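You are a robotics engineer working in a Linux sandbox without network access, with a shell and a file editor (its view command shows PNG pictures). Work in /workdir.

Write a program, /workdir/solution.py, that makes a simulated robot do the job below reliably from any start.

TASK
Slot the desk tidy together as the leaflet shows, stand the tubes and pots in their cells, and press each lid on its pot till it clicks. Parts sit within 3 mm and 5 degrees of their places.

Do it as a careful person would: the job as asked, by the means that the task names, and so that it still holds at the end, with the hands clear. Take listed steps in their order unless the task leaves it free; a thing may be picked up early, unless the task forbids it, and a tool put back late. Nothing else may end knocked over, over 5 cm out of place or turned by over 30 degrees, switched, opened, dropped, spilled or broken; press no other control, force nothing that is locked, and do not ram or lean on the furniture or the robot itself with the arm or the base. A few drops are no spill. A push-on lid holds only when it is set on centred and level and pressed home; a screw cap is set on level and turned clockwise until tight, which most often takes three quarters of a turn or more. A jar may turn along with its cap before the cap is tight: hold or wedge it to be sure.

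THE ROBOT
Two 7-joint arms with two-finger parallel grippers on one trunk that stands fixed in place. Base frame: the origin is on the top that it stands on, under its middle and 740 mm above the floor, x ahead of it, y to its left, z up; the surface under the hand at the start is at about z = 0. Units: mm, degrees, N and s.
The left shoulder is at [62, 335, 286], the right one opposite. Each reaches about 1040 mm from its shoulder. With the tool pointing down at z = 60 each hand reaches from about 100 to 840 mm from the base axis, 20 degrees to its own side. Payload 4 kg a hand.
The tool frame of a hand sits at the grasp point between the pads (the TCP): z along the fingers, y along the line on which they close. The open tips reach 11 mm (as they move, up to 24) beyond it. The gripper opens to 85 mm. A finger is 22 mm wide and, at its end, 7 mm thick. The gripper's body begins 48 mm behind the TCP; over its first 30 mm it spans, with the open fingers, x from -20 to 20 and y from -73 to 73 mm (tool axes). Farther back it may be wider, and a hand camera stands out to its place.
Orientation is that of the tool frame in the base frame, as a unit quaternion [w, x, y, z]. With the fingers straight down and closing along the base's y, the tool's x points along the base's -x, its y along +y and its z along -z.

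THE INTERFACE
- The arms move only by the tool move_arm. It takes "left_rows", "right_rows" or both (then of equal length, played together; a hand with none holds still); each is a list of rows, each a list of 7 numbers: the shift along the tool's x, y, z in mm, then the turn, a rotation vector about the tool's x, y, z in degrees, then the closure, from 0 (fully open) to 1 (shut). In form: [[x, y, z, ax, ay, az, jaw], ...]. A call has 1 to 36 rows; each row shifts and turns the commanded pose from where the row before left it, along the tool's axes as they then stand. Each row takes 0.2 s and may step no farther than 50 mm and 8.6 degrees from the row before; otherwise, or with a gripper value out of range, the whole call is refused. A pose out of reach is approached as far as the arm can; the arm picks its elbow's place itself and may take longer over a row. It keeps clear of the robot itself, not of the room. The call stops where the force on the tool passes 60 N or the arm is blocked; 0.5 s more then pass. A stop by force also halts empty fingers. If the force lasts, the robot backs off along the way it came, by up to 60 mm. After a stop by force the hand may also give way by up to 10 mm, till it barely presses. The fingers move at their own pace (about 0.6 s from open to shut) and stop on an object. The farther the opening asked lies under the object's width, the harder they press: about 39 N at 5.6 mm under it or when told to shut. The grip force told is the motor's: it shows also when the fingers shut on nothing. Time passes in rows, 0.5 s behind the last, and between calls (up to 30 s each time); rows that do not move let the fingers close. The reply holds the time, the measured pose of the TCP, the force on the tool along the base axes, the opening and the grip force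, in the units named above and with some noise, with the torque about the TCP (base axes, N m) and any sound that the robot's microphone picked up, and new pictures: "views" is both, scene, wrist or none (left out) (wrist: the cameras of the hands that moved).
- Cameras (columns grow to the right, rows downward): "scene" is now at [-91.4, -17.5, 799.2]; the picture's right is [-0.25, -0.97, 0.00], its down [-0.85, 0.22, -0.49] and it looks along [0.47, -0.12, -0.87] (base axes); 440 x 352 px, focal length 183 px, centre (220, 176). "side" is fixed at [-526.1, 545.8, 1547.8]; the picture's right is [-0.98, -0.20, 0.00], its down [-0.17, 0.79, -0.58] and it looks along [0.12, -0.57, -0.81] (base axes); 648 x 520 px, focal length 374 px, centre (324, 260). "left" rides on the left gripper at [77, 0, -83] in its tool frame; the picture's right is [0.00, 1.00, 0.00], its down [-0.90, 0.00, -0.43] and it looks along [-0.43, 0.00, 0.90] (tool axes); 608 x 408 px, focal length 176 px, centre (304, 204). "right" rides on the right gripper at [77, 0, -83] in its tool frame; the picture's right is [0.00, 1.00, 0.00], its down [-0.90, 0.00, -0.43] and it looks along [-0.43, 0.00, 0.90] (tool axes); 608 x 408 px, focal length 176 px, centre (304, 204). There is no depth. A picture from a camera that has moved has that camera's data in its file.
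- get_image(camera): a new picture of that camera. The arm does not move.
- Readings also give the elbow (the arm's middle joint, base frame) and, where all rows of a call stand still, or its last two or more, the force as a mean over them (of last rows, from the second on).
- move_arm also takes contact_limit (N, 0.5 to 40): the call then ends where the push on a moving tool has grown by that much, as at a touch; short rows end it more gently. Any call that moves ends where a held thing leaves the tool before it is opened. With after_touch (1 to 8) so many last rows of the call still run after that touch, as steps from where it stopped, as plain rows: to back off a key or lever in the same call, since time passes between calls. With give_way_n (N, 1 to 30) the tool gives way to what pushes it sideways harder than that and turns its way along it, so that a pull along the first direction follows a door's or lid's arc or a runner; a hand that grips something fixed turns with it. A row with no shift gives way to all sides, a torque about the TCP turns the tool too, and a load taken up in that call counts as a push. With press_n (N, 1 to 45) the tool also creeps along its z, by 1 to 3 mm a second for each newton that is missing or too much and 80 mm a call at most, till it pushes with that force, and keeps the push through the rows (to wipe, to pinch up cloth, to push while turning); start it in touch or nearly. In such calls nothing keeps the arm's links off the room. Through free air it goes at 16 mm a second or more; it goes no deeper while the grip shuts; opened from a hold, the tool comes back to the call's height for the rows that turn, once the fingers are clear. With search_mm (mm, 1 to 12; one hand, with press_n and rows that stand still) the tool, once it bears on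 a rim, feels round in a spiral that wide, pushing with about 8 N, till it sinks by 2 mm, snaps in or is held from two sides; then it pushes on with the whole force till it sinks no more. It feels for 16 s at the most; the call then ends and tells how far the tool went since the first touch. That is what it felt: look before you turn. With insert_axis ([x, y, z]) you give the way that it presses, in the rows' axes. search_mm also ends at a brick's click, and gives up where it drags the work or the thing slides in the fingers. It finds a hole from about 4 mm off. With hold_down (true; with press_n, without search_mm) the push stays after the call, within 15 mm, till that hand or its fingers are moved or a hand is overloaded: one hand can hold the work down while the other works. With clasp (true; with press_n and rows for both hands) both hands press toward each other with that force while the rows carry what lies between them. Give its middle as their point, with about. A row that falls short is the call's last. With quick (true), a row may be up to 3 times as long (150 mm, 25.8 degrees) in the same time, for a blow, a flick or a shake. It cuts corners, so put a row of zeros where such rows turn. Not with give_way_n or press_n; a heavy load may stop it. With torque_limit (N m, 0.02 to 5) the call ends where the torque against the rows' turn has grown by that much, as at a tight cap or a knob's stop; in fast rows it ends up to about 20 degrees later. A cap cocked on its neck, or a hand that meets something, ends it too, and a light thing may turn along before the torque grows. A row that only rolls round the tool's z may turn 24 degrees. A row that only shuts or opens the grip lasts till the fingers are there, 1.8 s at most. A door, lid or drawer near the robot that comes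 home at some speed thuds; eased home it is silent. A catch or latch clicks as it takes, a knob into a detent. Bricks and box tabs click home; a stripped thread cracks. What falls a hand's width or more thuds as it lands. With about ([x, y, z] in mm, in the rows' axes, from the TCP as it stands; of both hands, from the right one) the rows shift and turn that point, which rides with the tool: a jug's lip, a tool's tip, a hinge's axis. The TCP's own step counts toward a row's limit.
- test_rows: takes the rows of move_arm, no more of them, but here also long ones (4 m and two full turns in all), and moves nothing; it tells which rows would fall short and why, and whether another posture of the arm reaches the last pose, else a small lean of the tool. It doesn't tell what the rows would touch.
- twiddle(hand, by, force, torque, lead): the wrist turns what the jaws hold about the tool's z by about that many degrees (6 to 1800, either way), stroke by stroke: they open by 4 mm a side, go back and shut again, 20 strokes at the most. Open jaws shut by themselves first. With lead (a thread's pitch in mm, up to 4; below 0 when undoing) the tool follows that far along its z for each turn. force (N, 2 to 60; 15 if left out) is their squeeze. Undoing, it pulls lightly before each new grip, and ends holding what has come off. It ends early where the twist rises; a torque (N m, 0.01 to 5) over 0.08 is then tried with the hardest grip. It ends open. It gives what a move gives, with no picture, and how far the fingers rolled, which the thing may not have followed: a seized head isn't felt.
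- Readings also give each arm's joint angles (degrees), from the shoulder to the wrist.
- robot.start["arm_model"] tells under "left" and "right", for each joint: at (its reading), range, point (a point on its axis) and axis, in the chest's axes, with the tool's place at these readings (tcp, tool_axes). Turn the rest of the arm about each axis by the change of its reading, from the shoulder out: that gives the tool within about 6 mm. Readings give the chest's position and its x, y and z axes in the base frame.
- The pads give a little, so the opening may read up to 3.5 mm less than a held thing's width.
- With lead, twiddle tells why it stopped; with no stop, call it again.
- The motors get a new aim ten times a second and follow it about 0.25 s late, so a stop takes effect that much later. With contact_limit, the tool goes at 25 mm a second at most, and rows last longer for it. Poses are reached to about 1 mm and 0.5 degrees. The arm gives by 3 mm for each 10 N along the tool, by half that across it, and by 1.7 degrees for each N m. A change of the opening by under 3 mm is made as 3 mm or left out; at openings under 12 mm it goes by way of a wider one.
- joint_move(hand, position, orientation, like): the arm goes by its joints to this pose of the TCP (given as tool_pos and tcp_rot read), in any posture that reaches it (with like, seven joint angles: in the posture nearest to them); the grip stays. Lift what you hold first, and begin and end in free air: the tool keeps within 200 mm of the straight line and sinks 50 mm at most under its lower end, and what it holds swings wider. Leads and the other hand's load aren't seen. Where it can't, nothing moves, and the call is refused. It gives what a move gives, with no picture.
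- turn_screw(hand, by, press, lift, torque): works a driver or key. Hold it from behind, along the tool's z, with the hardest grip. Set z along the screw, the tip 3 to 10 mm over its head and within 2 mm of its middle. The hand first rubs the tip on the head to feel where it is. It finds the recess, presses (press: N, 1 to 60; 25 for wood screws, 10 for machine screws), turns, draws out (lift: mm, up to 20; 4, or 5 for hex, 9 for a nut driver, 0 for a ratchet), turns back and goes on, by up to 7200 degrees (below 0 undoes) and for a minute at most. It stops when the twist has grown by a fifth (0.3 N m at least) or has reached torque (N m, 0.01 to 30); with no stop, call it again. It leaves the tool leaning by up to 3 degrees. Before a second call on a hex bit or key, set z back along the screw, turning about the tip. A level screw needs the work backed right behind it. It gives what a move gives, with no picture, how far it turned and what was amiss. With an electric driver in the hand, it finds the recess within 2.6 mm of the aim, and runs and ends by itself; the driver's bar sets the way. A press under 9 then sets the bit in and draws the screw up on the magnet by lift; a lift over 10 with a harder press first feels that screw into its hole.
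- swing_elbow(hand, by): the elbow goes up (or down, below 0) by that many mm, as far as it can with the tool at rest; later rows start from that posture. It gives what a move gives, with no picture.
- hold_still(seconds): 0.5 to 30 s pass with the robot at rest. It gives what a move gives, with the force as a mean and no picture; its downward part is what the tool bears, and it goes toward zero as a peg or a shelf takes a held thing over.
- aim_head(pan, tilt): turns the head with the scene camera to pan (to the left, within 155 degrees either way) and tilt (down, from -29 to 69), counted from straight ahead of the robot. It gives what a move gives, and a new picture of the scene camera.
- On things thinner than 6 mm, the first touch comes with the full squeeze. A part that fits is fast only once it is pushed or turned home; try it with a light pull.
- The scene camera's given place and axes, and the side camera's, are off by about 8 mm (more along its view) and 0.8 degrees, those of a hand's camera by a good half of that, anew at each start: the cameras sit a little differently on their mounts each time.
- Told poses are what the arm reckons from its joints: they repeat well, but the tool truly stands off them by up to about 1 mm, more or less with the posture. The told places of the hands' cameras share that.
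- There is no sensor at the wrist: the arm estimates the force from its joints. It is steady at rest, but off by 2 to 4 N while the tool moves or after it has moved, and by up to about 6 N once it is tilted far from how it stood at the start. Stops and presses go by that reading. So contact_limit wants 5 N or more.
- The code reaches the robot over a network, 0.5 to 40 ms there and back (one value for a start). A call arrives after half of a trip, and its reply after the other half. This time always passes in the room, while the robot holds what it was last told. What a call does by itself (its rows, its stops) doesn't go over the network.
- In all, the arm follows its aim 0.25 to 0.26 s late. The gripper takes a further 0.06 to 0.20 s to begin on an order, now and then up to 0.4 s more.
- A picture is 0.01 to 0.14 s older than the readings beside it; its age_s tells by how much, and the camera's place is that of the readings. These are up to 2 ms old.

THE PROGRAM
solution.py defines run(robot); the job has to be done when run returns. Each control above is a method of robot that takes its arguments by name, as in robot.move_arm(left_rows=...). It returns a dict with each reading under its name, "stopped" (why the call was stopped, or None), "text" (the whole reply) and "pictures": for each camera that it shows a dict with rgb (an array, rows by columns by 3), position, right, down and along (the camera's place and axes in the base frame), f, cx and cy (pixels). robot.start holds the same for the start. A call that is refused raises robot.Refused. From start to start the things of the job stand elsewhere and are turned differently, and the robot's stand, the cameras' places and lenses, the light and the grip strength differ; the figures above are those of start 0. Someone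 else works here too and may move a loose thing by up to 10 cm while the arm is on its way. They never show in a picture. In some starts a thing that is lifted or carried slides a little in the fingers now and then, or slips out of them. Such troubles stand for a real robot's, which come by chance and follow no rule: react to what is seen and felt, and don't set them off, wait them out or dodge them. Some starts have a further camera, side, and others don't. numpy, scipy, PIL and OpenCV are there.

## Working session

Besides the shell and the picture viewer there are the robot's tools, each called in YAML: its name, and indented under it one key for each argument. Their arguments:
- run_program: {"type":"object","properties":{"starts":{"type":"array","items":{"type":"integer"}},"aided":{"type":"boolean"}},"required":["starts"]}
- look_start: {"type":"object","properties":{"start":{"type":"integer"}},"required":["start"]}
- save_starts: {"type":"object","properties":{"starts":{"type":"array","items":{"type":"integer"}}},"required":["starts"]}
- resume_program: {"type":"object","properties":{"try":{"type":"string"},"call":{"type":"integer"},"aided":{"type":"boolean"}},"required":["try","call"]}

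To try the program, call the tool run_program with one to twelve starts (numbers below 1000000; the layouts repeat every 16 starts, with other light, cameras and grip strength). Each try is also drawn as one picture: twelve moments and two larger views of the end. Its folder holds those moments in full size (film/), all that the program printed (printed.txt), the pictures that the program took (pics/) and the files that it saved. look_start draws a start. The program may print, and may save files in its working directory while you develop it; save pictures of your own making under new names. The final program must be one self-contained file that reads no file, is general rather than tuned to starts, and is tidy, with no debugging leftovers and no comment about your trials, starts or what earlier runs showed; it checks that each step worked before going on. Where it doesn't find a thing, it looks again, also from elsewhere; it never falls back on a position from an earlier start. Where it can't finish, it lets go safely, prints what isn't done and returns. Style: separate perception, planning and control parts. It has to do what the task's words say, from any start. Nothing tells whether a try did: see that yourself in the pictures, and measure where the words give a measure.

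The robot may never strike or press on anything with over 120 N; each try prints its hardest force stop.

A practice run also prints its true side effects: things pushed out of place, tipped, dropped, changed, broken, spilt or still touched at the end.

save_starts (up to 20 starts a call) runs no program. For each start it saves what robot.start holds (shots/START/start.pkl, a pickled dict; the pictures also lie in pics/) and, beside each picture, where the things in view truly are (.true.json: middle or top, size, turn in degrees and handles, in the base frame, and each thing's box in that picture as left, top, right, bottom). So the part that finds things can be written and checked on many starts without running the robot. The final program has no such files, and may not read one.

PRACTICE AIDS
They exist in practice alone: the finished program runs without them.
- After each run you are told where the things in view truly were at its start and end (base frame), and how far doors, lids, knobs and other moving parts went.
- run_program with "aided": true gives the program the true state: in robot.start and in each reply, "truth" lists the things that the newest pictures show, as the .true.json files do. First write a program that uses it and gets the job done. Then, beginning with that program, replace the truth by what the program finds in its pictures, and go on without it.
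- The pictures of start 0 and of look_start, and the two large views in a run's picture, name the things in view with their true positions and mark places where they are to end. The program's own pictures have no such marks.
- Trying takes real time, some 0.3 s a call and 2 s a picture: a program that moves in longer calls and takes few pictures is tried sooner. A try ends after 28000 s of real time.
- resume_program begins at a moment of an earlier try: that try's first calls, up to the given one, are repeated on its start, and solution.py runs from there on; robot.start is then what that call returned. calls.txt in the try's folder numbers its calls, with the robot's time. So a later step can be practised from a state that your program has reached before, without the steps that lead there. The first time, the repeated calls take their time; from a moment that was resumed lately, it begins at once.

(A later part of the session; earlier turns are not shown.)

```bash
cd /workdir/dev; cat src/35_plan.py
```

```text
# ======================================================================================
# Planning: grips
# ======================================================================================

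TALLEST = BASE_TOP + max(tube.height for tube in TUBES)
LOOKING_HEIGHT = TALLEST + 40.0
SWINGING_HEIGHT = TALLEST + 100.0
CARRYING_HEIGHT = TALLEST + 135.0
COLUMN_RADIUS = 72.0
UPRIGHT = 10.0
DEEPEST = 34.0


def robot_outline(arms):
    """Points on the robot's post and on the columns of its arms."""
    plate = [[x, y, 115.0] for x in (-70, 0, 40, 70) for y in (-22, 0, 22)]
    pole = [circle(22.0, z, 10) + [10.0 - 0.146 * (z - 110.0), 0.0, 0.0] for z in range(110, 600, 30)]
    columns = [circle(COLUMN_RADIUS, z, 16) + [*arm.shoulder[:2], 0.0] for arm in arms for z in range(20, 380, 30)]
    return np.concatenate([plate, circle(42.0, 80.0), *pole, *columns])


def backdrop(scene):
    """Points on the wall, and on the leaflets that lean against it behind the slotted panels."""
    wall = [[WALL, y, z] for y in range(-700, 700, 20) for z in range(0, 500, 25)]
    leaflets = [[LEAFLET_FOOT + back, y, LEAFLET_SLOPE * back]
                for back in range(0, 200, 10) for span in LEAFLET_SPANS for y in np.linspace(*span, 30)]
    return scene.racks[RACKS[1]].apply(wall + leaflets)


def clearance(tool, opening, points):
    """How near the hand comes to any of the points; below zero it overlaps them."""
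    local = tool.local(points)
    local = local[(np.abs(local[:, :2]).max(1) < 125.0) & (local[:, 2] < 50.0)]
    boxes = np.concatenate([gripper_boxes(opening), CAMERA_AND_WRIST])
    outside = np.abs(local[:, None] - boxes.mean(1)) - np.abs(boxes[:, 1] - boxes[:, 0]) / 2
    distance = np.linalg.norm(np.maximum(outside, 0.0), axis=-1) + np.minimum(outside.max(-1), 0.0)
    return distance.min(initial=30.0)


def approach_opening(part):
    return part.width + (10.0 if isinstance(part, Panel) else 14.0)


def gripping_opening(part):
    return part.width - 4.0 if isinstance(part, Cup) else 0.0


def release_opening(part):
    return part.width + (5.0 if isinstance(part, Cup) else 7.0)


def grasps(part):
    """The ways to hold the part by its top, cheapest first: (cost, the tool's pose in the part's frame)."""
    def hold(top, depth, heading=0.0, lean=0.0, along=0.0):
        reach = tip_reach(part.width) * math.cos(math.radians(lean)) + 7.0 * math.sin(math.radians(lean))
        return pointing_down([0.0, along, top - depth + reach], heading, lean)

    if isinstance(part, Panel):
        ways = [(0.9 * (DEEPEST - depth) + 0.5 * abs(along) + 3.0 * (heading < 0),
                 hold(part.top(along), depth, heading, 0.0, along))
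                for depth in (DEEPEST, 27.0, 20.0, 14.0, 9.0) for heading in (90.0, -90.0)
                for along in (0, -12, 12, -28, 28, -44, 44) if depth < part.top(along) - 13.0]
    else:
        depths = (12.0,) if isinstance(part, Lid) else (DEEPEST, 27.0, 20.0, 15.0, 11.5)
        ways = [(0.4 * lean + 0.4 * (depths[0] - depth), hold(part.height, depth, 0.0, lean))
                for depth in depths for lean in (0.0, 12.0, 24.0, 34.0)]
    return [(cost - min(map(first, ways)), grasp) for cost, grasp in sorted(ways, key=first)]


def between_pads(part, grasp):
    """A grasp as it is once the pads have centred the part and squared it up."""
    if not isinstance(part, Panel):
        return Pose(grasp.pos * [1, 0, 1], grasp.rot)
    squared = shortest_turn(grasp.rot[:, 1], [np.sign(grasp.rot[0, 1]), 0.0, 0.0])
    return Pose(grasp.pos * [0, 1, 1], squared @ grasp.rot)


@dataclass
class Plan:
    """Which arm holds a part how, and how the part's frame is spun where it is taken and where it is put."""
    arm: object
    grasp: Pose
    spin_from: float
    spin_to: float
    cost: float


AWKWARD = 35.0
CRAMPED = 90.0


def pose_cost(arm, tool, opening, points=np.zeros((0, 3))):
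    """How awkward it is to come down to this pose: over CRAMPED where the hand meets things, infinite out of reach."""
    low, high = arm.posture(tool), arm.posture(tool.at_height(max(tool.pos[2], CARRYING_HEIGHT)))
    if low is None or high is None or abs(low[6]) > 158.0 or max(abs(low[5]), abs(high[5])) > 112.0:
        return math.inf
    room = clearance(tool, opening, points)
    strain = max(0.0, 45.0 - high[3]) + max(0.0, low[3] - 130.0) + max(0.0, abs(low[6]) - 140.0)
    return 0.4 * strain + (40.0 / (room + 0.7) if room > 0.0 else 60.0 - 30.0 * room)


def obstacles(part, scene, arms):
    """Points on all that the hand must keep off, but for the table and the trays."""
    others = [pose.apply(other.outline()[::1 + 2 * (share < 1.0)] * [1.0, 1.0, share])
              for other, pose in scene.poses(but=[part]).items()
              for share in ((1.0,) if isinstance(other, Lid) else (1.0, 0.75, 0.5, 0.25, 0.0))]
    return np.concatenate([robot_outline(arms), backdrop(scene), *others, *scene.bumps])


def near(points, place):
    return points[np.linalg.norm(points[:, :2] - place[:2], axis=1) < 330.0]


def floor(scene, place, radius=200.0, step=7.0):
    """Points on the table and on the trays round a place."""
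    grid = around(place, radius, step)
    points = np.c_[grid.x.ravel(), grid.y.ravel(), np.zeros(grid.x.size)]
    for tray in scene.trays():
        points[Solid(tray).hides(np.array([*place[:2], 1e6]), points + UP), 2] = BASE_TOP
    return points


def best_plan(part, pose, target, points, arms, working, surcharge=lambda arm, grasp: 0.0):
    """The best way to take the part from a pose to the target pose; None if there is none."""
    ends = [(pose, approach_opening(part), near(points, pose.pos)),
            (target, release_opening(part), near(points, target.pos))]
    spins = np.array([0.0] if isinstance(part, Panel) else np.arange(0.0, 360.0, 10.0))
    best = Plan(None, None, 0.0, 0.0, math.inf)
    for cost, grasp in grasps(part):
        for arm in arms if cost < best.cost else []:
            costs, rolls = [], []
            for place, opening, things in ends:
                tools = [spun(place, spin) @ grasp for spin in spins]
                costs.append(np.array([pose_cost(arm, tool, opening, things) for tool in tools]))
                rolls.append(np.array([arm.roll(tool) for tool in tools]))
            total = (cost + surcharge(arm, grasp) + 5.0 * (arm is not working) + costs[0][:, None] + costs[1]
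                     + 0.01 * (np.abs(rolls[0][:, None] - rolls[1]) + np.abs(rolls[0][:, None] - arm.joints[6])))
            if total.min() < best.cost:
                best = Plan(arm, grasp, *spins[list(np.unravel_index(total.argmin(), total.shape))], total.min())
    return best if best.arm else None


def astride(panel, pose, grasp):
    """Where the finger tips just straddle a leaning panel's top edge, turned as for a grasp once it stands up."""
    along, axes = grasp.pos[1], (panel.stood_up(pose) @ grasp).rot
    edge = pose.apply([0.0, along, panel.top(along) - 4.0])
    return Pose(edge, axes) @ level(0.0, 0.0, 4.5 - tip_reach(approach_opening(panel)))


def plan_taking(part, scene, arms, working):
    """How to take a part by its top from where it is to its place; None if it has fallen so that this can't be done."""
    pose, target, points = scene.poses()[part], scene.base @ part.home, obstacles(part, scene, arms)
    if pose.tilt < UPRIGHT:
        return best_plan(part, pose, target, points, arms, working)
    if isinstance(part, Panel) and pose.tilt < 62.0:
        points = np.r_[points, floor(scene, pose.pos)]
        plan = best_plan(part, part.stood_up(pose), target, points, arms, working,
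                         lambda arm, grasp: pose_cost(arm, astride(part, pose, grasp), approach_opening(part), points))
        return plan if plan and plan.cost < 2 * CRAMPED else None
    return None


# ======================================================================================
# Planning: fallen parts
# ======================================================================================

@dataclass
class Pinch:
    """A grip across a fallen part, and the pose that the part is then brought to."""
    arm: object
    tool: Pose
    width: float
    goal: Pose
    cost: float


def edge_grips(panel, pose):
    """Grips across a lying panel, from edge to edge: (the tool's pose, the width)."""
    lengthwise = pose.rot @ unit(np.array([0.0, 1.0, panel.slope / 2]))
    closing = unit(np.cross(UP, lengthwise))
    for along, side in itertools.product((-50.0, -35.0, -18.0, 0.0, 18.0, 35.0, 50.0), (1.0, -1.0)):
        if along * side >= 0.0:
            axes = np.array([side * lengthwise, -side * closing, np.cross(closing, lengthwise)]).T
            corners = [[x, along, z] for x in (-BOARD / 2, BOARD / 2) for z in (0.0, panel.top(along))]
            section = pose.apply(corners) @ axes
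            width = np.ptp(section[:, 1]) + 11.0 * panel.slope
            middle = [*section.mean(0)[:2], section[:, 2].max() + 0.5 - tip_reach(width)]
            yield Pose(axes @ middle, axes), width


def hand_points(tool, opening):
    """Points all through a hand."""
    shares = np.array(list(itertools.product(np.linspace(0.0, 1.0, 4), repeat=3)))
    boxes = np.concatenate([gripper_boxes(opening), CAMERA_AND_WRIST])
    return tool.apply((boxes[:, :1] + shares * (boxes[:, 1:] - boxes[:, :1])).reshape(-1, 3))


MEETING_PLACE = np.array([400.0, 0.0, 250.0])


def steepness(pose):
    """How far from flat a panel lies."""
    return math.degrees(math.acos(min(1.0, abs(pose.rot[2, 0]))))


def plan_passing(panel, pose, holding, width, taker, scene, points):
    """How the taker grips a panel that the other hand holds out by its edges; None if there is no room for that."""
    other_hand = np.concatenate([hand_points(holding, width) + [shift, 0.0, 0.0] for shift in (-5.0, 5.0)])
    plan = best_plan(panel, pose, scene.base @ panel.home, np.r_[points, other_hand], [taker], taker)
    return plan if plan and plan.cost < CRAMPED else None


def plan_handover(panel, scene, arms):
    """How one hand picks a lying panel up by its edges and holds it out, top edge first, to the other."""
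    pose, points = scene.loose[panel], obstacles(panel, scene, arms)
    pinches = []
    for (tool, width), (giver, taker) in itertools.product(edge_grips(panel, pose), (arms, arms[::-1])):
        rolled = turn([45.0 * giver.mirror, 0.0, 0.0]) @ about_z(90.0 * upper_face(pose) * giver.mirror)
        meeting = Pose(MEETING_PLACE, rolled)
        holding = meeting @ pose.inverse() @ tool
        cost = (pose_cost(giver, tool, width + 11.0, near(points, pose.pos)) + pose_cost(giver, holding, width)
                + 1.5 * max(0.0, steepness(pose) - 20.0))
        if cost < min((pinch.cost for pinch in pinches), default=CRAMPED):
            plan = plan_passing(panel, meeting, holding, width, taker, scene, points)
            if plan:
                pinches.append(Pinch(giver, tool, width, meeting, cost + 0.4 * plan.cost))
    return min(pinches, key=by_cost, default=None)


def poses_beside(panel, pose, taker):
    """Poses from which the taker sees the under face of a held-out panel, clear of its top edge."""
    below = -upper_face(pose)
    ways = [[pose @ pointing_down([below * aside, 0.0, panel.height + 50.0], heading) for aside in (120.0, 70.0)]
            for heading in (90.0, -90.0)]
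    return min(ways, key=lambda tools: pose_cost(taker, tools[1], FULL_OPENING))


def showing_pose():
    """Where a hand holds a panel up for the other to look at."""
    return pointing_down(MEETING_PLACE + 30.0 * UP, 180.0)


def poses_facing(place, arm):
    """Poses from which the arm sees the face of a panel that is held up at a place."""
    return [viewpoint(arm, place, -90.0 * arm.mirror + aside, 35.0, 270.0) for aside in (-20.0, 20.0)]


@dataclass
class Drag:
    """Where the shut fingers bear on a fallen panel, and how they shift it."""
    arm: object
    tool: Pose
    shift: np.ndarray
    cost: float


def presses_on(panel, pose, arms, points):
    """The ways for shut fingers to bear on a fallen panel's upper face, as drags that go nowhere yet."""
    for arm, along, share, heading in itertools.product(arms, (0, -25, 25), (0.5, 0.3, 0.7), range(0, 360, 30)):
        spot = pose.apply([upper_face(pose) * BOARD / 2, along, share * panel.top(along)])
        tool = pointing_down(spot + tip_reach(0.0) * UP, heading)
        yield Drag(arm, tool, None, pose_cost(arm, tool, 0.0, points) + 0.1 * abs(along) + 20.0 * abs(share - 0.5))


def plan_drag(panel, scene, arms):
    """How to drag a fallen panel so that it comes to lie flat, with room for the fingers at its edges."""
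    pose, points = scene.loose[panel], near(obstacles(panel, scene, arms), scene.loose[panel].pos)
    press = min(presses_on(panel, pose, arms, points), key=by_cost)
    lowest = min(BASE_TOP, pose.apply(panel.corners())[:, 2].min())
    flat, things = panel.laid_flat(pose, lowest + BOARD / 2), np.r_[points, floor(scene, pose.pos)]
    things = things[things[:, 2] > max(lowest + 6.0, min(BASE_TOP + 1.0, pose.apply(panel.middle)[2]))]

    def swept(moved):
        _, y, z = moved.local(things).T
        return np.sum((np.abs(y) < panel.half_length + 2.0) & (z > -2.0) & (z < panel.top(y) + 2.0))

    drags = []
    for way, length in itertools.product(range(0, 360, 30), (25.0, 45.0, 70.0, 100.0)):
        shift = about_z(way) @ [length, 0.0, 0.0]
        if steepness(pose) < 35.0 or upper_face(pose) * pose.rot[:, 0] @ shift > 0.3 * length:
            moved = flat.shifted(shift)
            pinch = min(pose_cost(arm, tool, width + 20.0, points)
                        for tool, width in edge_grips(panel, moved) for arm in arms)
            cost = (press.cost + pose_cost(press.arm, press.tool.shifted(shift), 0.0, points) + pinch + 0.15 * length
                    + 4.0 * swept(moved) + swept(flat.shifted(shift / 2)) + 0.04 * apart(moved, level(*MEETING_PLACE)))
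            drags.append(replace(press, shift=shift, cost=cost))
    return min((drag for drag in drags if drag.cost < 3 * CRAMPED), key=by_cost, default=None)


def cross_grips(part, pose, scene, arms, points):
    """Grips across a fallen cup or lid: (cost, arm, the tool's pose, how far it leans toward the part's top)."""
    toward_top, width = bearing(pose.rot[:, 2]), 2 * CUP_RADIUS
    centres = pose.apply([part.filling().mean(0), *[(part.height - 16.0) * UP] * isinstance(part, Cup)])
    things = np.r_[near(points, centres[0]), floor(scene, centres[0], 150.0, 10.0)]
    for arm, centre, lean, side, deep in itertools.product(arms, centres, range(-15, 61, 15), (1, -1), (10.0, 4.0)):
        tool = pointing_down(centre, toward_top + 90.0 + 90.0 * side, side * lean)
        tool = tool @ level(0.0, 0.0, deep - tip_reach(width))
        yield pose_cost(arm, tool, width + 11.0, things) + 10.0 - deep, arm, tool, lean


def free_stands(places, scene, points):
    """Those of the places that have room for a cup on the bare table, each with the points on what is round it."""
    for place in places:
        things = np.r_[near(points, place), floor(scene, place, 150.0, 10.0)]
        if np.all((things[:, 2] < 1.0) | (np.linalg.norm((things - place)[:, :2], axis=1) > CUP_RADIUS + 8.0)):
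            yield place * [1, 1, 0], things


def plan_standing_up(part, places, scene, arms):
    """How to grip a fallen cup or lid and set it down at a free one of the places, turned as far up as can be."""
    pose, points = scene.loose[part], obstacles(part, scene, arms)
    toward_top, width = bearing(pose.rot[:, 2]), 2 * CUP_RADIUS
    stands, grips = list(free_stands(places, scene, points))[-4:], cross_grips(part, pose, scene, arms, points)
    best = Pinch(None, None, width, None, 2 * CRAMPED)
    for (cost, arm, tool, lean), end_lean in itertools.product(sorted(grips, key=first), (45.0, 60.0, 75.0)):
        turned = min(pose.tilt, lean + end_lean)
        cost += 0.2 * end_lean + 1.5 * (pose.tilt - turned)
        for (place, things), spin in itertools.product(stands, range(0, 360, 20)) if cost < best.cost else []:
            axes = about_z(spin) @ turn(about_z(toward_top) @ [0.0, -turned, 0.0]) @ pose.rot
            goal = Pose(place - (part.corners() @ axes.T)[:, 2].min() * UP, axes)
            total = cost + pose_cost(arm, goal @ pose.inverse() @ tool, width + 9.0, things)
            if total < best.cost:
                best = Pinch(arm, tool, width, goal, total)
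    return best if best.arm else None


# ======================================================================================
# Planning: ways and viewpoints
# ======================================================================================

def straight(start, goal, step=40.0, spin=None):
    """Poses along the straight way to the goal; `spin` is the turn about the vertical on the way."""
    spin = wrap(goal.heading - start.heading) if spin is None else spin
    rest = turn_vector((about_z(spin) @ start.rot).T @ goal.rot)
    way, angle = np.linalg.norm(goal.pos - start.pos), abs(spin) + np.linalg.norm(rest)
    count = max(1, math.ceil(way / step), math.ceil(angle / 8.4))
    return [Pose(start.pos + share * (goal.pos - start.pos), about_z(share * spin) @ start.rot @ turn(share * rest))
            for share in np.arange(1, count + 1) / count]


def kept_off(arm, tool):
    """The pose moved out from the post and the arms' columns, to where the hand can turn freely."""
    for centre, radius in ((np.zeros(2), 150.0), (arm.shoulder[:2], 210.0), (arm.shoulder[:2] * [1, -1], 175.0)):
        way = tool.pos[:2] - centre
        tool = tool.shifted(np.r_[unit(way) * max(0.0, radius - np.linalg.norm(way)), 0.0])
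    return tool


def route(arm, goal, height):
    """Rows that go up to the height at least, across without overrunning the last joint, and down to the goal."""
    start, end = (pose.at_height(max(pose.pos[2], height)) for pose in (arm.aim, goal))
    roll = arm.roll(end) - arm.joints[6] - wrap(arm.roll(start) - arm.joints[6])
    spin = wrap(arm.way(end) - arm.way(start)) - arm.mirror * roll
    across = [kept_off(arm, pose) for pose in straight(kept_off(arm, start), kept_off(arm, end), spin=spin)]
    poses = [arm.aim]
    for pose in [start, kept_off(arm, start), *across, end, goal]:
        step = poses[-1].inverse() @ pose
        if np.linalg.norm(step.pos) > 0.01 or np.linalg.norm(turn_vector(step.rot)) > 0.01:
            poses += straight(poses[-1], pose, 45.0)
        if (pose is start or pose is end) and abs(pose.pos[2] - (arm.aim if pose is start else goal).pos[2]) > 20.0:
            poses.append(pose)
    return poses[1:] or [goal]


def viewpoint(arm, target, heading, lean=0.0, distance=250.0, aside=0.0):
    """A tool pose from which the camera has the target in clear view."""
    tool = pointing_down(np.zeros(3), heading, lean)
    sight = about_z(heading) @ turn([0.0, -lean - 15.0, 0.0]) @ -UP
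    tool = tool.shifted(target - distance * sight - tool.rot @ CAMERA_MOUNT.pos + aside * tool.rot[:, 1])
    tool = kept_off(arm, tool.at_height(max(tool.pos[2], LOOKING_HEIGHT)))
    return tool if abs(arm.roll(tool)) < 160.0 else viewpoint(arm, target, heading + 15.0, lean, distance, aside)


def overhead(arm, target):
    """A tool pose that has the camera straight above the target, with the wrist turned little."""
    def above(heading):
        tool = pointing_down([*target[:2], max(LOOKING_HEIGHT, target[2] + 70.0)], heading)
        return tool.shifted(-CAMERA_MOUNT.pos[0] * tool.rot[:, 0])

    def cost(tool):
        roll = arm.roll(tool)
        return 4.0 * apart(tool, kept_off(arm, tool)) + abs(roll - arm.joints[6]) + 10.0 * max(0.0, abs(roll) - 150.0)

    return kept_off(arm, min((above(arm.aim.heading + spin) for spin in range(0, 360, 15)), key=cost))


def ring_poses(arm, place, points):
    """Poses that show a place aslant from four sides and from above, as far as the arm can get there."""
    def candidates(side, radii):
        for radius, heading in itertools.product(radii, np.arange(0.0, 360.0, 20.0)):
            eye = place * [1, 1, 0] + about_z(side) @ [radius, 0.0, 0.0]
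            tool = pointing_down(eye + (LOOKING_HEIGHT + 35.0) * UP, heading)
            tool = tool.shifted(-CAMERA_MOUNT.pos[0] * tool.rot[:, 0])
            cost, in_view = pose_cost(arm, tool, FULL_OPENING, points), -50.0 < (eye - place) @ tool.rot[:, 0] < 110.0
            if in_view and apart(tool, kept_off(arm, tool)) < 1.0 and cost < 15.0:
                yield cost - 0.2 * radius + 0.03 * abs(arm.roll(tool) - arm.joints[6]), tool

    nearest = bearing(arm.aim.pos - place) // 90 * 90
    stations = [(nearest + 90.0 * quarter, (185.0, 130.0, 75.0)) for quarter in range(4)] + [(0.0, (0.0,))]
    return [min(found, key=first)[1] for station in stations for found in [list(candidates(*station))] if found]


def in_turn(arm, poses):
    """The poses in the order that turns the wrist least."""
    return sorted(poses, key=arm.roll, reverse=bool(arm.joints[6] > 0))


def calibration_poses(arm, base):
    """Poses that show the base from all round."""
    way = bearing(base.pos - arm.shoulder)
    poses = [viewpoint(arm, base.apply(BASE_TOP * UP), way + heading, lean, distance, aside)
             for heading, lean, distance, aside in ((60, 0, 280, -60), (75, -12, 240, 60), (150, 10, 260, 60),
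                                                    (170, -10, 240, -60), (240, 0, 240, 30), (300, 0, 240, -30))]
    return in_turn(arm, poses)


def overview_poses(arm, place, distance):
    """Poses that show a place from three sides, as far as the arm reaches them."""
    way = bearing(place - arm.shoulder)
    poses = [viewpoint(arm, place, way + heading, 0.0, distance) for heading in (90.0, 180.0, 270.0)]
    return in_turn(arm, [pose for pose in poses if arm.posture(pose) is not None])


def tilt_in(panel, hold, aside, beyond):
    """A sloping panel's way into its groove, which is hardly longer than it, as poses in the base's frame.

    One lower corner dips in first, slides to the groove's end, and the rest is let down after it."""
    end = -1.0 if hold.taken.heading > 0 else 1.0
    u = panel.home.pos[0] + aside

    def corner_at(v, z, pitch):
        return Pose([u, end * v, z], turn([-end * pitch, 0.0, 0.0])) @ level(0.0, -end * panel.half_length, 0.0)

    near, far = panel.half_length - 3.5, panel.half_length + 0.9 + beyond
    dip = [corner_at(near, z, 4.0) for z in np.linspace(BASE_TOP + 3.0, BASE_TOP - 5.0, 5)]
    slide = [corner_at(v, BASE_TOP - 5.0, 4.0) for v in np.linspace(near, far, 5)[1:]]
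    let_down = [corner_at(far + 1.2 * share, BASE_TOP - 5.0, 4.0 - 4.0 * share) for share in np.arange(1, 7) / 6]
    sink = [corner_at(far + 1.2, z, 0.0) for z in np.linspace(BASE_TOP - 6.5, GROOVE_FLOOR - 3.5, 5)]
    return dip, slide + let_down + sink


def entry_height(part):
    """How far above its place a part is still free of the tidy."""
    if isinstance(part, Panel):
        return part.height + 5.0
    return 14.0 if isinstance(part, Lid) else 70.0 if part in TUBES else 56.0


def survey_poses(arm):
    """Two high poses that show the arm's half of the table."""
    if arm.side == "left":
        return [pointing_down([250, 60, 380], 90), pointing_down([400, 150, 380], 180)]
    return [pointing_down([400, -270, 380], 180), pointing_down([220, -170, 380], 270)]


def parking_pose(arm):
    """A pose that keeps the arm out of the other's way."""
    return pointing_down([330, 480, 360], 170) if arm.side == "left" else pointing_down([330, -500, 360], 190)
```

```bash
cd /workdir/dev; cat src/25_base.py src/26_parts.py src/05_robot.py
```

```text
# ======================================================================================
# Perception: the base
# ======================================================================================

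GROOVE_EDGE, SIDE_EDGE, BACK_EDGE, RED_EDGE, RIM_EDGE = range(5)


def base_edges(outline):
    (hu, hv), (gu, gv), z = BASE_HALF, GROOVE_HALF, BASE_TOP
    edges = sum(line_edge([u + s * gu, -gv + 5, z], [u + s * gu, gv - 5, z], [-s, 0, 0], label=GROOVE_EDGE)
                for u in GROOVES for s in (-1, 1))
    edges += sum(line_edge([s * hu, -gv + 4, z], [s * hu, hv - 4, z], [s, 0, 0], outline, SIDE_EDGE) for s in (-1, 1))
    edges += line_edge([-hu + 4, hv, z], [hu - 4, hv, z], [0, 1, 0], outline, BACK_EDGE, 3)
    edges += sum(line_edge([u + 7, -gv, z], [u + PITCH - 7, -gv, z], [0, -1, 0], GREEN, RED_EDGE, 3)
                 for u in GROOVES[:-1])
    return edges + line_edge([-hu + 4, -hv, z], [hu - 4, -hv, z], [0, -1, 0], REDNESS, RED_EDGE, 3)


BASE_EDGES = base_edges(BRIGHTNESS)
SHADED_BASE_EDGES = base_edges(WOODINESS)


def calibrate(views, base):
    """The camera's true mount and the base's pose, from views of the bare base.

    The last of the unknowns is how far the bright edges seem to have spread."""
    start = views[0].mount
    places = [fit_edges([view], BASE_EDGES, base, (60, 60, 8, 0, 0, 30), (7, 5, 3, 2)) for view in views]
    matches = [place.matches[0] for place in places if place.share() > 0.5]
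    slack = np.array([5.0, 5.0, 8.0, 1.0, 1.0, 1.0, 50.0, 50.0, 30.0, 1.0])

    def unpack(values):
        return start.nudged(values[:6]), base.at_height(0.0) @ level(*values[6:8], 0.0, values[8])

    def misfits(values):
        mount, pose = unpack(values)
        return np.concatenate([match.misfit(pose, match.view.tool @ mount) + values[9] * (match.edges.mix[:, 1] > 0)
                               for match in matches])

    values = np.zeros(len(slack))
    for scale in (2.0, 0.5, 0.4):
        values = least_squares(lambda v: np.r_[misfits(v), 0.3 * v / slack], values, loss="soft_l1", f_scale=scale).x
        mount, pose = unpack(values)
        for view in views:
            view.remount(mount)
        matches = [match_edges(view, BASE_EDGES, pose, 2) for view in views]
    return mount, Fit(pose, matches)


def redness(views, base, v, blockers=()):
    """How red the views show a line across the base's top; 0 where it is hidden."""
    points = base.apply([[u, v, BASE_TOP] for u in np.arange(-90.0, 91.0, 6.0)])
    colours = np.concatenate([view.colours(points, blockers) for view in views]) + 12.0
    return np.median(np.log(colours) @ REDNESS) if len(colours) > 5 else 0.0


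def front_redness(views, base):
    """How much redder the views show the base's front edge than its back edge."""
    return redness(views, base, -FRONT_STRIPE) - redness(views, base, FRONT_STRIPE)


def find_bare_base(view):
    """The base as one view shows it, with a camera that may sit some way off its told place."""
    plain = BASE_EDGES[BASE_EDGES.label == GROOVE_EDGE]
    (_, guess), = Area(*TABLE, 3.0).search([view], BASE_EDGES[BASE_EDGES.label != RED_EDGE], np.arange(0.0, 180.0, 3.0))
    guess = fit_edges([view], plain, guess, (60, 0, 10, 0, 0, 30), (3, 2)).pose
    fits = [fit_edges([view], BASE_EDGES, guess.nudged([0, along, 0, 0, 0, yaw]), (60, 60, 10, 0, 0, 30), (3, 2, 2))
            for yaw in (0.0, 180.0) for along in (-3.5, 3.5)]
    return max(fits, key=lambda fit: front_redness([view], fit.pose) + fit.share())


def tidy_edges(scene):
    """The base's edges that the fitted panels leave open, and the rims of the fitted cups."""
    edges = SHADED_BASE_EDGES
    for part, pose in scene.fitted.items():
        if part in SLOPING:
            edges = edges[(edges.label != GROOVE_EDGE) | (np.abs(edges.points[:, 0] - pose.pos[0]) > 5.0)]
        elif isinstance(part, Cup):
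            edges += circle_edge(CUP_BORE, part.height, -1.0, label=RIM_EDGE, count=24).shifted(pose.pos)
    return edges


def fit_tidy(views, scene, guess, blockers=(), reaches=(4, 3, 2), grid_only=False):
    """The base's pose near the guess, by its own edges and by the tops of the panels in it."""
    blockers = [*blockers, *replace(scene, base=guess.shifted(-2.0 * UP)).solids()]
    panels = [(part, part.home) for part in scene.fitted if isinstance(part, Panel)]
    edges = None if grid_only and len(panels) == len(SLOPING + SLOTTED) else tidy_edges(scene)
    return fit_edges(views, edges, guess, (2, 2, 0, 0, 0, 1), reaches, blockers, panels=panels)


def tidy_likelihood(fit, views, blockers):
    """How well edges and red stripe bear a pose of the base out."""
    stripe = np.clip(redness(views, fit.pose, -FRONT_STRIPE, blockers), 0.0, 0.6)
    return fit.share() * min(1.0, fit.count() / 60) * (1.0 + 0.7 * stripe)


def follow_tidy(views, scene, blockers=()):
    """The base's pose about where it was; along the grooves, one side of the red stripe may pass for the other."""
    fits = [fit_tidy(views, scene, scene.base @ level(0.0, along, 0.0), blockers) for along in (0.0, -7.0, 7.0)]
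    blockers = [*blockers, *scene.solids()]
    return max(fits, key=lambda fit: tidy_likelihood(fit, views, blockers) - 0.01 * apart(fit.pose, scene.base))


def find_tidy(views, scene, blockers=()):
    """The base's pose after it has been moved."""
    yaws = scene.base.yaw + np.arange(-60.0, 61.0, 3.0)
    places = around(scene.base.pos, 140.0, 3.0).search(views, tidy_edges(scene), yaws, count=8, spacing=10.0)
    fits = [fit_tidy(views, scene, place, blockers, (6, 4, 3, 2)) for _, place in places]
    best = max(fits, key=lambda fit: tidy_likelihood(fit, views, blockers))
    return follow_tidy(views, replace(scene, base=best.pose), blockers)


# ======================================================================================
# Perception: racks and standing parts
# ======================================================================================

def tray_edges(rack, z, mix):
    corners = block(rack.half, 0.0)[[0, 2, 6, 4]] + z * UP
    return sum(line_edge(a + 3 * unit(b - a), b - 3 * unit(b - a), unit((a + b) * [1, 1, 0]), mix, spacing=3.0)
               for a, b in zip(corners, np.roll(corners, -1, 0)))


def fit_rack(views, rack, guess, panels):
    """The rack's pose near the guess, by its tray and by the panels that still stand in it."""
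    seats = [(panel, rack.seat(panel)) for panel in panels]
    blockers = [Solid((guess @ seat).apply(panel.corners())) for panel, seat in seats]
    return fit_edges(views, tray_edges(rack, RACK_TOP, (0.6, 0.4, 0.0)), guess, FLAT, (4, 2, 2), blockers, panels=seats)


def find_rack(views, rack, base):
    """The full rack's pose by its outline against the mat, which hardly tells its front from its back."""
    bodies = [block(rack.half, RACK_TOP)] + [rack.seat(panel).apply(panel.corners()) for panel in rack.panels]
    rim = tray_edges(rack, 0.7 * RACK_TOP, REDNESS)
    places = Area(*TABLE, 3.0).search(views, rim, np.arange(0.0, 180.0, 3.0), count=6, spacing=40.0)
    fits = [fit_edges(views, lambda view, pose: silhouette(view, pose, bodies, REDNESS), spun(place, spin),
                      FLAT, (4, 2, 2), contrast=0.12)
            for _, place in places for spin in (0.0, 180.0) if apart(place, base) > 100.0]
    return max(fits, key=Fit.share).pose


def fit_rack_both_ways(views, rack, place):
    """The full rack fitted either way round; the way that shows more of its panels' tops comes first."""
    fits = [fit_rack(views, rack, spun(place, spin), rack.panels) for spin in (0.0, 180.0)]
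    return sorted(fits, key=lambda fit: -fit.count(FLUTES))


def fit_standing_panel(views, panel, guess, blockers=()):
    """Where the top edge of a panel lies, across its board, when it stands or leans in a groove."""
    return max((fit_edges(views, None, guess.nudged([0, 0, 0, 0, lean, 0]), (3, 0, 0, 0, 0, 2), (3, 2), blockers,
                          panels=[(panel, level(0, 0, 0))]) for lean in (0.0, -4.5, 4.5, -9.0, 9.0)), key=Fit.count)


def top_offset(panel, pose, upright):
    """How far to the side of its upright place a panel's top edge is."""
    return abs(upright.local(pose.apply(panel.height * UP))[0])


def tint(part, colours):
    """How well each of the colours agrees with the part's, from 0 to 1."""
    hue, saturation, _ = cv2.cvtColor(np.float32(colours)[None] / 255.0, cv2.COLOR_RGB2HSV)[0].T
    own, spread, least = part.colour
    return np.exp(-(wrap(hue - own) / spread) ** 2) * np.clip((saturation - least) / 0.15, 0.0, 1.0)


def chroma(part):
    """The colour mix in which the part stands out, whatever the light."""
    logs = np.log(cv2.cvtColor(np.float32([[[part.colour[0], 0.65, 1.0]]]), cv2.COLOR_HSV2RGB)[0, 0])
    return tuple(2.0 * (logs - logs.mean()) / np.ptp(logs))


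def colour_share(part, views, pose, blockers=()):
    """How much of a cup's wall, or of a lid's disc, shows the part's colour."""
    colours = []
    for view in views:
        if isinstance(part, Lid):
            points = np.r_[circle(13.0, LID_DISC), circle(18.0, LID_DISC)]
        else:
            points = np.concatenate([circle(CUP_RADIUS, z) for z in np.linspace(8.0, part.height - 8.0, 6)])
            facing = (unit(pose.local(view.camera.pos) - points) * points)[:, :2].sum(1) / CUP_RADIUS
            points = points[facing > 0.15]
        colours.append(view.colours(pose.apply(points), blockers))
    colours = np.concatenate(colours)
    return float(tint(part, colours).mean()) if len(colours) > 8 else 0.0


def top_edges(part):
    """The edges of a cup's white rim, or of a lid's disc."""
    if isinstance(part, Lid):
        return circle_edge(CUP_RADIUS, (PLUG + LID_DISC) / 2, 1.0, chroma(part))
    return circle_edge(CUP_BORE, part.height, -1.0) + circle_edge(CUP_RADIUS, part.height, 1.0, BLUE)


def fit_round(views, part, guess, blockers=(), reaches=(4, 2, 2)):
    """A cup's or a lid's pose near the guess."""
    def lid_edges(view, pose):
        disc = silhouette(view, pose, [cylinder(CUP_RADIUS, PLUG, LID_DISC)], ANY_CHANGE, spacing=3.0)
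        return disc + circle_edge(KNOB_RADIUS, part.height, 1.0, BLUE, KNOB, 20)

    edges = lid_edges if isinstance(part, Lid) else top_edges(part)
    return fit_edges(views, edges, guess, (20, 20, 0, 0, 0, 0), reaches, blockers, 0.12)


@dataclass
class Sighting:
    sureness: float
    pose: Pose


def sight_round(views, part, guess, blockers=()):
    """A cup or a lid near the guess, and how sure it is by shape and colour that it is this one."""
    fit = fit_round(views, part, guess, blockers)
    shape = fit.share(within=1.2) * min(1.0, fit.count(within=1.2) / 16)
    if isinstance(part, Lid):
        shape *= 0.7 * min(1.0, 6.0 * fit.share(KNOB, within=1.2))
    return Sighting(shape * colour_share(part, views, fit.pose, blockers), fit.pose)


def find_round(views, part, area, scene, z=0.0):
    """The likeliest place in the area for a cup or a lid that stands at the height z."""
    taken = [pose for other, pose in scene.poses(but=[part]).items()
             if not isinstance(other, Panel) and pose.pos[2] + other.height > z + 5.0]
    places = [place.at_height(z) for _, place in area.search(views, top_edges(part).shifted(z * UP), count=8)
              if all(apart(place, pose) > 35.0 for pose in taken)]
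    sightings = [sight_round(views, part, place, scene.solids(but=[part])) for place in places]
    return max(sightings, key=by_sureness, default=Sighting(0.0, None))


# ======================================================================================
# The hand, in the tool's frame
# ======================================================================================

FULL_OPENING = 85.0
CAMERA_MOUNT = Pose([77.0, 0.0, -82.6], np.array([[0.0, 1.0, 0.0], [-0.9026, 0.0, -0.4305],
                                                  [-0.4305, 0.0, 0.9026]]).T)
CAMERA_AND_WRIST = np.array([[[30, -25, -125], [97, 25, -72]], [[-48, -48, -360], [48, 48, -200]]], float)


def tip_reach(opening):
    """How far the finger tips stand beyond the TCP."""
    return float(np.interp(opening, [0, 20, 45, 55, 70, 85], [24.3, 24.2, 22.0, 20.2, 16.5, 11.0]))


@lru_cache(maxsize=64)
def gripper_boxes(opening):
    """The gripper as boxes, each given by two opposite corners."""
    tip, gap = tip_reach(opening), opening / 2
    boxes = [[[-20, -42, -100], [20, 42, -48]], [[-38, -38, -200], [38, 38, -90]], [[-56, -18, -125], [-30, 18, -77]]]
    spans = [(11, gap, gap + 7.5, tip - 7, tip), (11, gap, gap + 12.5, tip - 42, tip - 7),
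             (14, gap, gap + 33, tip - 54, tip - 42)]
    inner, outer = np.linspace(gap, 5, 5), np.linspace(gap + 33, 63 + 0.12 * opening, 5)
    z = np.linspace(tip - 54, -90, 5)
    spans += [(19.5, inner[i], outer[i], z[i], z[i - 1]) for i in range(1, 5)]
    boxes += [[[-x, side * y0, z0], [x, side * y1, z1]] for x, y0, y1, z0, z1 in spans for side in (-1, 1)]
    return np.array(boxes, float)
```

```bash
cd /workdir/dev; ./lg.sh 025_start76 | grep -E 'found|calib|rack|PART' | cut -c1-200; cat sy.py dd.py dv.py
```

```text
42 v7 calibrated [3.6 -2.4 7.3] [-0.2 0.1 0.3] s0.99 n2507 fl0 [312.6 -83.7 0] berr[0.3 0.4] -0.4
92 v15 calibrated [-1.7 3.9 -3.6] [0.3 0.3 0.5] s0.98 n2479 fl0 [313.1 -84.2 0] berr[-0.2 -0] -0.3
108 v18 rack [355.1 111.8 0] -90.0 s0.88 n458 fl156 other s0.67 n352 fl53
131 v21 rack [469.3 -99.2 0] 0.1 s0.96 n579 fl212 other s0.67 n363 fl74
131 v21 found purple tube 0.64 [375.5 -230.1] err[-0.5 -0.9 0] tilt0
131 v21 found teal tube 0.81 [425.6 -318.7] err[-0.6 -1.3 0] tilt0
131 v21 found blue tube 0.74 [525.1 -403.1] err[-0.1 -1.9 0] tilt0
131 v21 found red pot 0.54 [155 -195.9] err[-1 -0.1 0] tilt0
131 v21 found orange pot 0.63 [243.4 -245.3] err[-0.4 -0.7 0] tilt0
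131 v21 found yellow pot 0.59 [180 -393.6] err[0 -1.4 0] tilt0
131 v21 found red pot lid 0.52 [107.4 -85.6] err[-0.4 -0.4 0] tilt0
131 v21 found orange pot lid 0.34 [609.9 173.5] err[1.1 -0.5 0] tilt0
131 v21 found yellow pot lid 0.54 [491.7 64.1] 
131 v21 PART sloping panel 1 right 11 [0 0 46.3] 0 0.0 0.0
160 v25 track s0.96 n369 fl0 moved [-0.9 -0.8] berr[0.7 0.8] -0.4 held err[-0.3 0.3 -0.2] tilt4
162 v26 track s0.96 n299 fl0 moved [0.1 0.8] berr[0.6 -0] -0.4 held err[-0.3 0.4 -0.2] tilt4
178 v28 track s0.98 n378 fl14 moved [-0.6 1.1] berr[0.3 0.7] -0.4 
178 v28 PART sloping panel 2 right 10 [0 0 46.3] 0 0.0 0.0
195 v32 track s0.94 n299 fl8 moved [-0.4 -0.3] berr[0.7 1] -0.5 SLIP[0 -0.8 -9.7 0 0 0] held err[0.3 0.5 0.5] tilt4
198 v33 track s0.98 n249 fl7 moved [0.5 0.4] berr[0.2 0.6] -0.3 SLIP[0 -0.5 -10.2 0.3 0 0] held err[0.6 0.5 0.2] tilt4
207 v34 track s0.98 n302 fl13 moved [0.5 0.2] berr[0.2 0.9] -0.2 SLIP[0 -0.8 -9.8 -0.5 0 0] held err[0.1 1 -0.2] tilt4
209 v35 track s0.94 n240 fl0 moved [-0.2 0.4] berr[0.4 0.5] -0.3 SLIP[0 -0.5 -10.2 0.3 0 0] held err[0.5 0.6 0.9] tilt4
227 v37 track s0.96 n313 fl23 moved [-0.7 2.9] berr[0.9 1] 0.1 
227 v37 PART sloping panel 3 right 10 [0 0 46.3] 0 0.0 0.0
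244 v41 track s0.97 n260 fl28 moved [0.3 -0] berr[0.6 1.1] 0.2 held err[-0.1 0.6 0.1] tilt4
246 v42 track s0.96 n203 fl20 moved [0.1 0.7] berr[0.5 0.4] 0.2 held err[0.5 -0.2 -0.2] tilt4
261 v44 track s0.93 n242 fl39 moved [0 -1.7] berr[0.6 0.7] 0.3 
261 v44 PART sloping panel 4 right 10 [0 0 46.3] 0 0.0 0.0
277 v48 track s0.94 n189 fl43 moved [0.2 -0.3] berr[0.4 1] 0.3 held err[0.1 0.1 0.8] tilt4
279 v49 track s0.96 n157 fl33 moved [-0.2 1] berr[0.6 0] 0.4 held err[0 0.1 0.1] tilt4
299 v51 track s0.88 n155 fl50 moved [0.5 -1.4] berr[-0.1 1.4] -0.5 
301 v52 track s0.94 n205 fl56 moved [-0.5 0.8] berr[0.4 0.6] -0.5 
303 v53 track s0.92 n195 fl57 moved [0.2 -0.4] berr[0.2 1] -0.5 
305 v54 track s0.89 n163 fl49 moved [0.1 -0.3] berr[0.2 1.4] -0.4 
307 v55 track s0.90 n127 fl31 moved [0 0.4] berr[0.1 0.9] -0.1 
307 v55 PART tall slotted panel right 8 [0 0 52.3] 0 0.0 0.0
330 v59 track s0.93 n163 fl47 moved [0.1 -0.3] berr[0.1 1.3] -0.4 held err[0.2 -1.4 0.6] tilt0
333 v60 track s0.89 n169 fl42 moved [-0.4 -0] berr[0.5 1.3] -0.6 SLIP[0 -0.3 -5 0 0 0] held err[0.6 -0.6 0.6] tilt0
346 v62 track s0.91 n207 fl64 moved [-0.1 0.4] berr[0.1 0.9] -0.6 
346 v62 PART medium slotted panel right 7 [0 0 38.3] 0 0.0 0.0
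360 v66 track s0.93 n186 fl65 moved [-0.1 -0.8] berr[0.2 1.7] -0.6 held err[0.7 -1.1 -0] tilt0
363 v67 track s0.89 n142 fl43 moved [-0.1 0.5] berr[0.4 1.3] -0.3 held err[0.2 -1.1 0.2] tilt0
378 v69 track s0.92 n176 fl84 moved [0 0.1] berr[0.2 1.6] -0.6 
378 v69 PART low slotted panel right 8 [0 0 38.3] 0 0.0 0.0
394 v73 track s0.92 n201 fl85 moved [-0.1 -0.4] berr[0.3 2.1] -0.6 held err[0.1 -0.3 -0.1] tilt0
397 v74 track s0.72 n122 fl43 moved [-0.2 1.3] berr[0.5 0.8] -0.4 held err[0 -0.2 0.8] tilt0
411 v76 track s0.94 n205 fl100 moved [1 0.4] berr[-0.7 1.7] -0.6 
411 v76 PART purple tube right 11 [0 0 90.1] 0 70.0 270.0
429 v79 track s0.62 n117 fl41 moved [0.8 3.2] berr[-1.5 -1.2] -0.8 held err[-1 -0.1 0.2] tilt0
431 v80 track s0.70 n119 fl53 moved [-0.6 0.3] berr[-1 -1.2] -0.1 held err[-0.8 -0.1 0.4] tilt0
447 v82 track s0.65 n179 fl118 moved [-0.5 -3.1] berr[-1.1 2.2] -0.5 
463 v83 track s0.69 n186 fl121 moved [0 0.2] berr[-1.3 2.2] -0.6 
463 v83 PART teal tube right 8 [0 0 95.1] 0 90.0 210.0
507 v90 track s0.74 n881 fl480 moved [-0.2 -0.2] berr[-1.2 2.5] -0.6 
537 v95 PART teal tube right 7 [0 0 95.1] 0 90.0 210.0
553 v98 track s0.78 n163 fl54 moved [-0.6 1.7] berr[-0.7 0.9] -0.2 held err[-1.1 -0.4 0.1] tilt0
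555 v99 track s0.67 n125 fl44 moved [-0.5 1.5] berr[-0.6 0.8] 0.1 held err[-0.2 -0.6 0.1] tilt0
570 v101 track s0.65 n182 fl100 moved [-0.3 0.5] berr[-0.8 1.9] -0.5 
570 v101 PART blue tube right 4 [0 0 100.1] 0 60.0 200.0
587 v104 track s0.71 n208 fl95 moved [0.4 0.3] berr[-1 1.9] -0.5 held err[-0.8 -0.7 0.5] tilt0
589 v105 track s0.74 n195 fl94 moved [-0.1 0.5] berr[-0.9 1.8] -0.8 held err[-0.3 -0.7 0] tilt0
602 v107 track s0.63 n149 fl58 moved [-0.1 0.7] berr[-0.9 1.6] -0.4 
602 v107 PART red pot left 21 [0 0 72.6] 0 0.0 90.0
635 v110 track s0.86 n203 fl63 moved [0.3 0.6] berr[-1.2 1.1] -0.4 held err[0.1 0.1 0.7] tilt1
637 v111 track s0.83 n182 fl57 moved [-0.3 1.4] berr[-1.1 0.7] -0.3 held err[0 0.5 0.5] tilt1
652 v113 track s0.85 n271 fl83 moved [-0.1 1.4] berr[-1.3 0.7] -0.5 
652 v113 PART orange pot left 21 [0 0 72.6] 0 30.0 130.0
672 v116 track s0.85 n218 fl54 moved [0.1 -0.6] berr[-1 1.5] -0.5 held err[-0.1 -0.4 0] tilt0
674 v117 track s0.87 n206 fl61 moved [-0.5 1] berr[-0.8 1] -0.4 held err[-0.5 0.1 0.1] tilt0
689 v119 track s0.86 n275 fl78 moved [-0.1 1.1] berr[-1.3 0.9] -0.5 
689 v119 PART yellow pot left 43 [0 0 72.7] 34 230.0 60.0
from dv import *
def setup(s):
    st=pickle.load(open(f'/workdir/shots/{s}/start.pkl','rb')); rb=types.SimpleNamespace(start=st); arms=[Arm(rb,'right'),Arm(rb,'left')]
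    T=truth(s); b=T['grooved base']; sc=Scene(level(*b['centre'][:2],0,b['yaw']))
    ys=T['medium slotted panel']['centre'][1]; sc.racks={RACKS[0]:level(355,ys+212,0,-90),RACKS[1]:level(470,ys,0)}
    for p in PARTS:
        n=p.name.replace(' tube',' pen tube').replace(' pot',' little pot' if p in POTS else ' pot')
        if isinstance(p,Panel): sc.loose[p]=sc.seat(p)
        elif n in T: sc.loose[p]=level(*T[n]['centre'][:2],0)
    return sc,arms
from dv import *
import functools
@functools.lru_cache(1)
def vs(run): return views(run)
def cases(runs):
    out=[]
    for run in runs:
        f=rundir(run)+'/scenes.pkl'
        last=0
        if not os.path.exists(f): continue
        with open(f,'rb') as fh:
            while True:
                try: d=pickle.load(fh)
                except EOFError: break
                P={p.name:p for p in PARTS}
                sc=Scene(Pose(*d['base']),{r:Pose(*p) for r,p in zip(RACKS,d['racks'])},{P[n]:Pose(*q) for n,q in d['loose'].items()},{P[n]:P[n].home for n in d['fitted']})
                V=vs(run)[:d['n']]; k=0
                if run[0]==15:
                    while k<6 and 'overview' in V[-1-k].tag: k+=1
                else:
                    while 'look_round' in V[-1-k].tag and d['n']-k>last: k+=1
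                last=d['n']
                T=sorted(d['truth'],key=lambda t:min([-np.linalg.norm(q.apply([0,0,36.5])-t['centre']) for p,q in sc.poses().items() if p in SLOPING],key=abs,default=0))
                out.append(types.SimpleNamespace(run=run,n=d['n'],part=P[d['part']],scene=sc,views=V[-k:] if k else [],place=d['place'],truth=T[0] if T else None))
    return out
R15=[(15,s) for s in range(44,52)]
import sys,pickle,glob,numpy as np,cv2,types,os
sys.path.insert(0,'/workdir/dev')
src=''.join(open(f).read() for f in sorted(glob.glob('/workdir/dev/src/*.py')))
open('/tmp/sol_mod.py','w').write(src); sys.path.insert(0,'/tmp')
from sol_mod import *
import sol_mod
NOTES={}
sol_mod.note=lambda t,*a: NOTES.__setitem__(t,a)
from vt import save
np.set_printoptions(precision=2,suppress=True,linewidth=200)
def rundir(n):
    if isinstance(n,tuple): return sorted(glob.glob(f'/workdir/runs/{int(n[0]):03d}_start{n[1]}'))[0]
    if isinstance(n,str): return sorted(glob.glob(f'/workdir/runs/*_start{n}'))[-1]
    return sorted(glob.glob(f'/workdir/runs/{int(n):03d}_*'))[0]
def truth(s):
    import json
    return {(t['name'] if t['name']!='sloping panel' else f"sl{i}"):t for i,t in enumerate(json.load(open(f'/workdir/shots/{s%16}/pics/000_scene.true.json'))['things'])}
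def views(n,mount=None):
    out=[]
    with open(rundir(n)+'/views.pkl','rb') as fh:
        while True:
            try: d=pickle.load(fh)
            except EOFError: break
            v=View(dict(rgb=d['rgb'],f=d['f'],cx=304,cy=204),Pose(*d['tool']),d['opening'],Pose(*d['mount']))
            v.tag,v.side,v.time,v.truth=d['tag'],d['side'],d['time'],d['truth']; out.append(v)
    for s in('left','right'):
        vs=[v for v in out if v.side==s]
        for v in vs: v.remount(vs[-1].mount)
    return out
def pic(v,sc=1.5,crop=None,gain=1,pts=(),mask=False,text=None):
    im=v.rgb.copy()
    if gain!=1: im=255*(im/255)**(1/gain)
    if mask: im[v.free==0]=im[v.free==0]*[1,.6,.6]+[40,0,0]
    x0,y0,x1,y1=crop or (0,0,608,408)
    im=np.clip(cv2.resize(im[y0:y1,x0:x1],None,fx=sc,fy=sc,interpolation=cv2.INTER_CUBIC),0,255).astype(np.uint8)
    for P,col in pts:
        P=np.asarray(P,float)
        if not len(P): continue
        q=v.project(P) if P.shape[-1]==3 else P
        for a in q.reshape(-1,2):
            if np.abs(a).max()<3000: cv2.circle(im,(int(((a[0]+.5-x0)*sc-.5)*16),int(((a[1]+.5-y0)*sc-.5)*16)),16,col,-1,cv2.LINE_AA,4)
    if text: cv2.putText(im,str(text),(3,14),0,0.5,(255,255,0),1)
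    return im
def flat(v,frame,ur,vr,res=4,gain=1,grid=10):
    a=np.arange(ur[0],ur[1],1/res);b=np.arange(vr[1],vr[0],-1/res)
    P=frame.apply(np.stack(np.broadcast_arrays(a[None],b[:,None],0.),-1))
    im=np.clip(v.pick(v.rgb,v.project(P),cv2.INTER_CUBIC),0,255)
    im=(255*(im/255.)**(1/gain)).astype(np.uint8)
    if grid:
        for g in range(int(np.ceil(ur[0]/grid))*grid,int(ur[1]),grid):
            c=int((g-ur[0])*res); cv2.putText(im,str(g),(c-10,12),0,0.33,(0,255,255),1)
            for h in range(int(np.ceil(vr[0]/grid))*grid,int(vr[1]),grid):
                r=int((vr[1]-h)*res); cv2.circle(im,(c,r),1,(0,255,255),-1)
        for h in range(int(np.ceil(vr[0]/grid))*grid,int(vr[1]),grid):
            r=int((vr[1]-h)*res); cv2.putText(im,str(h),(2,r+4),0,0.33,(0,255,255),1)
    return im
```

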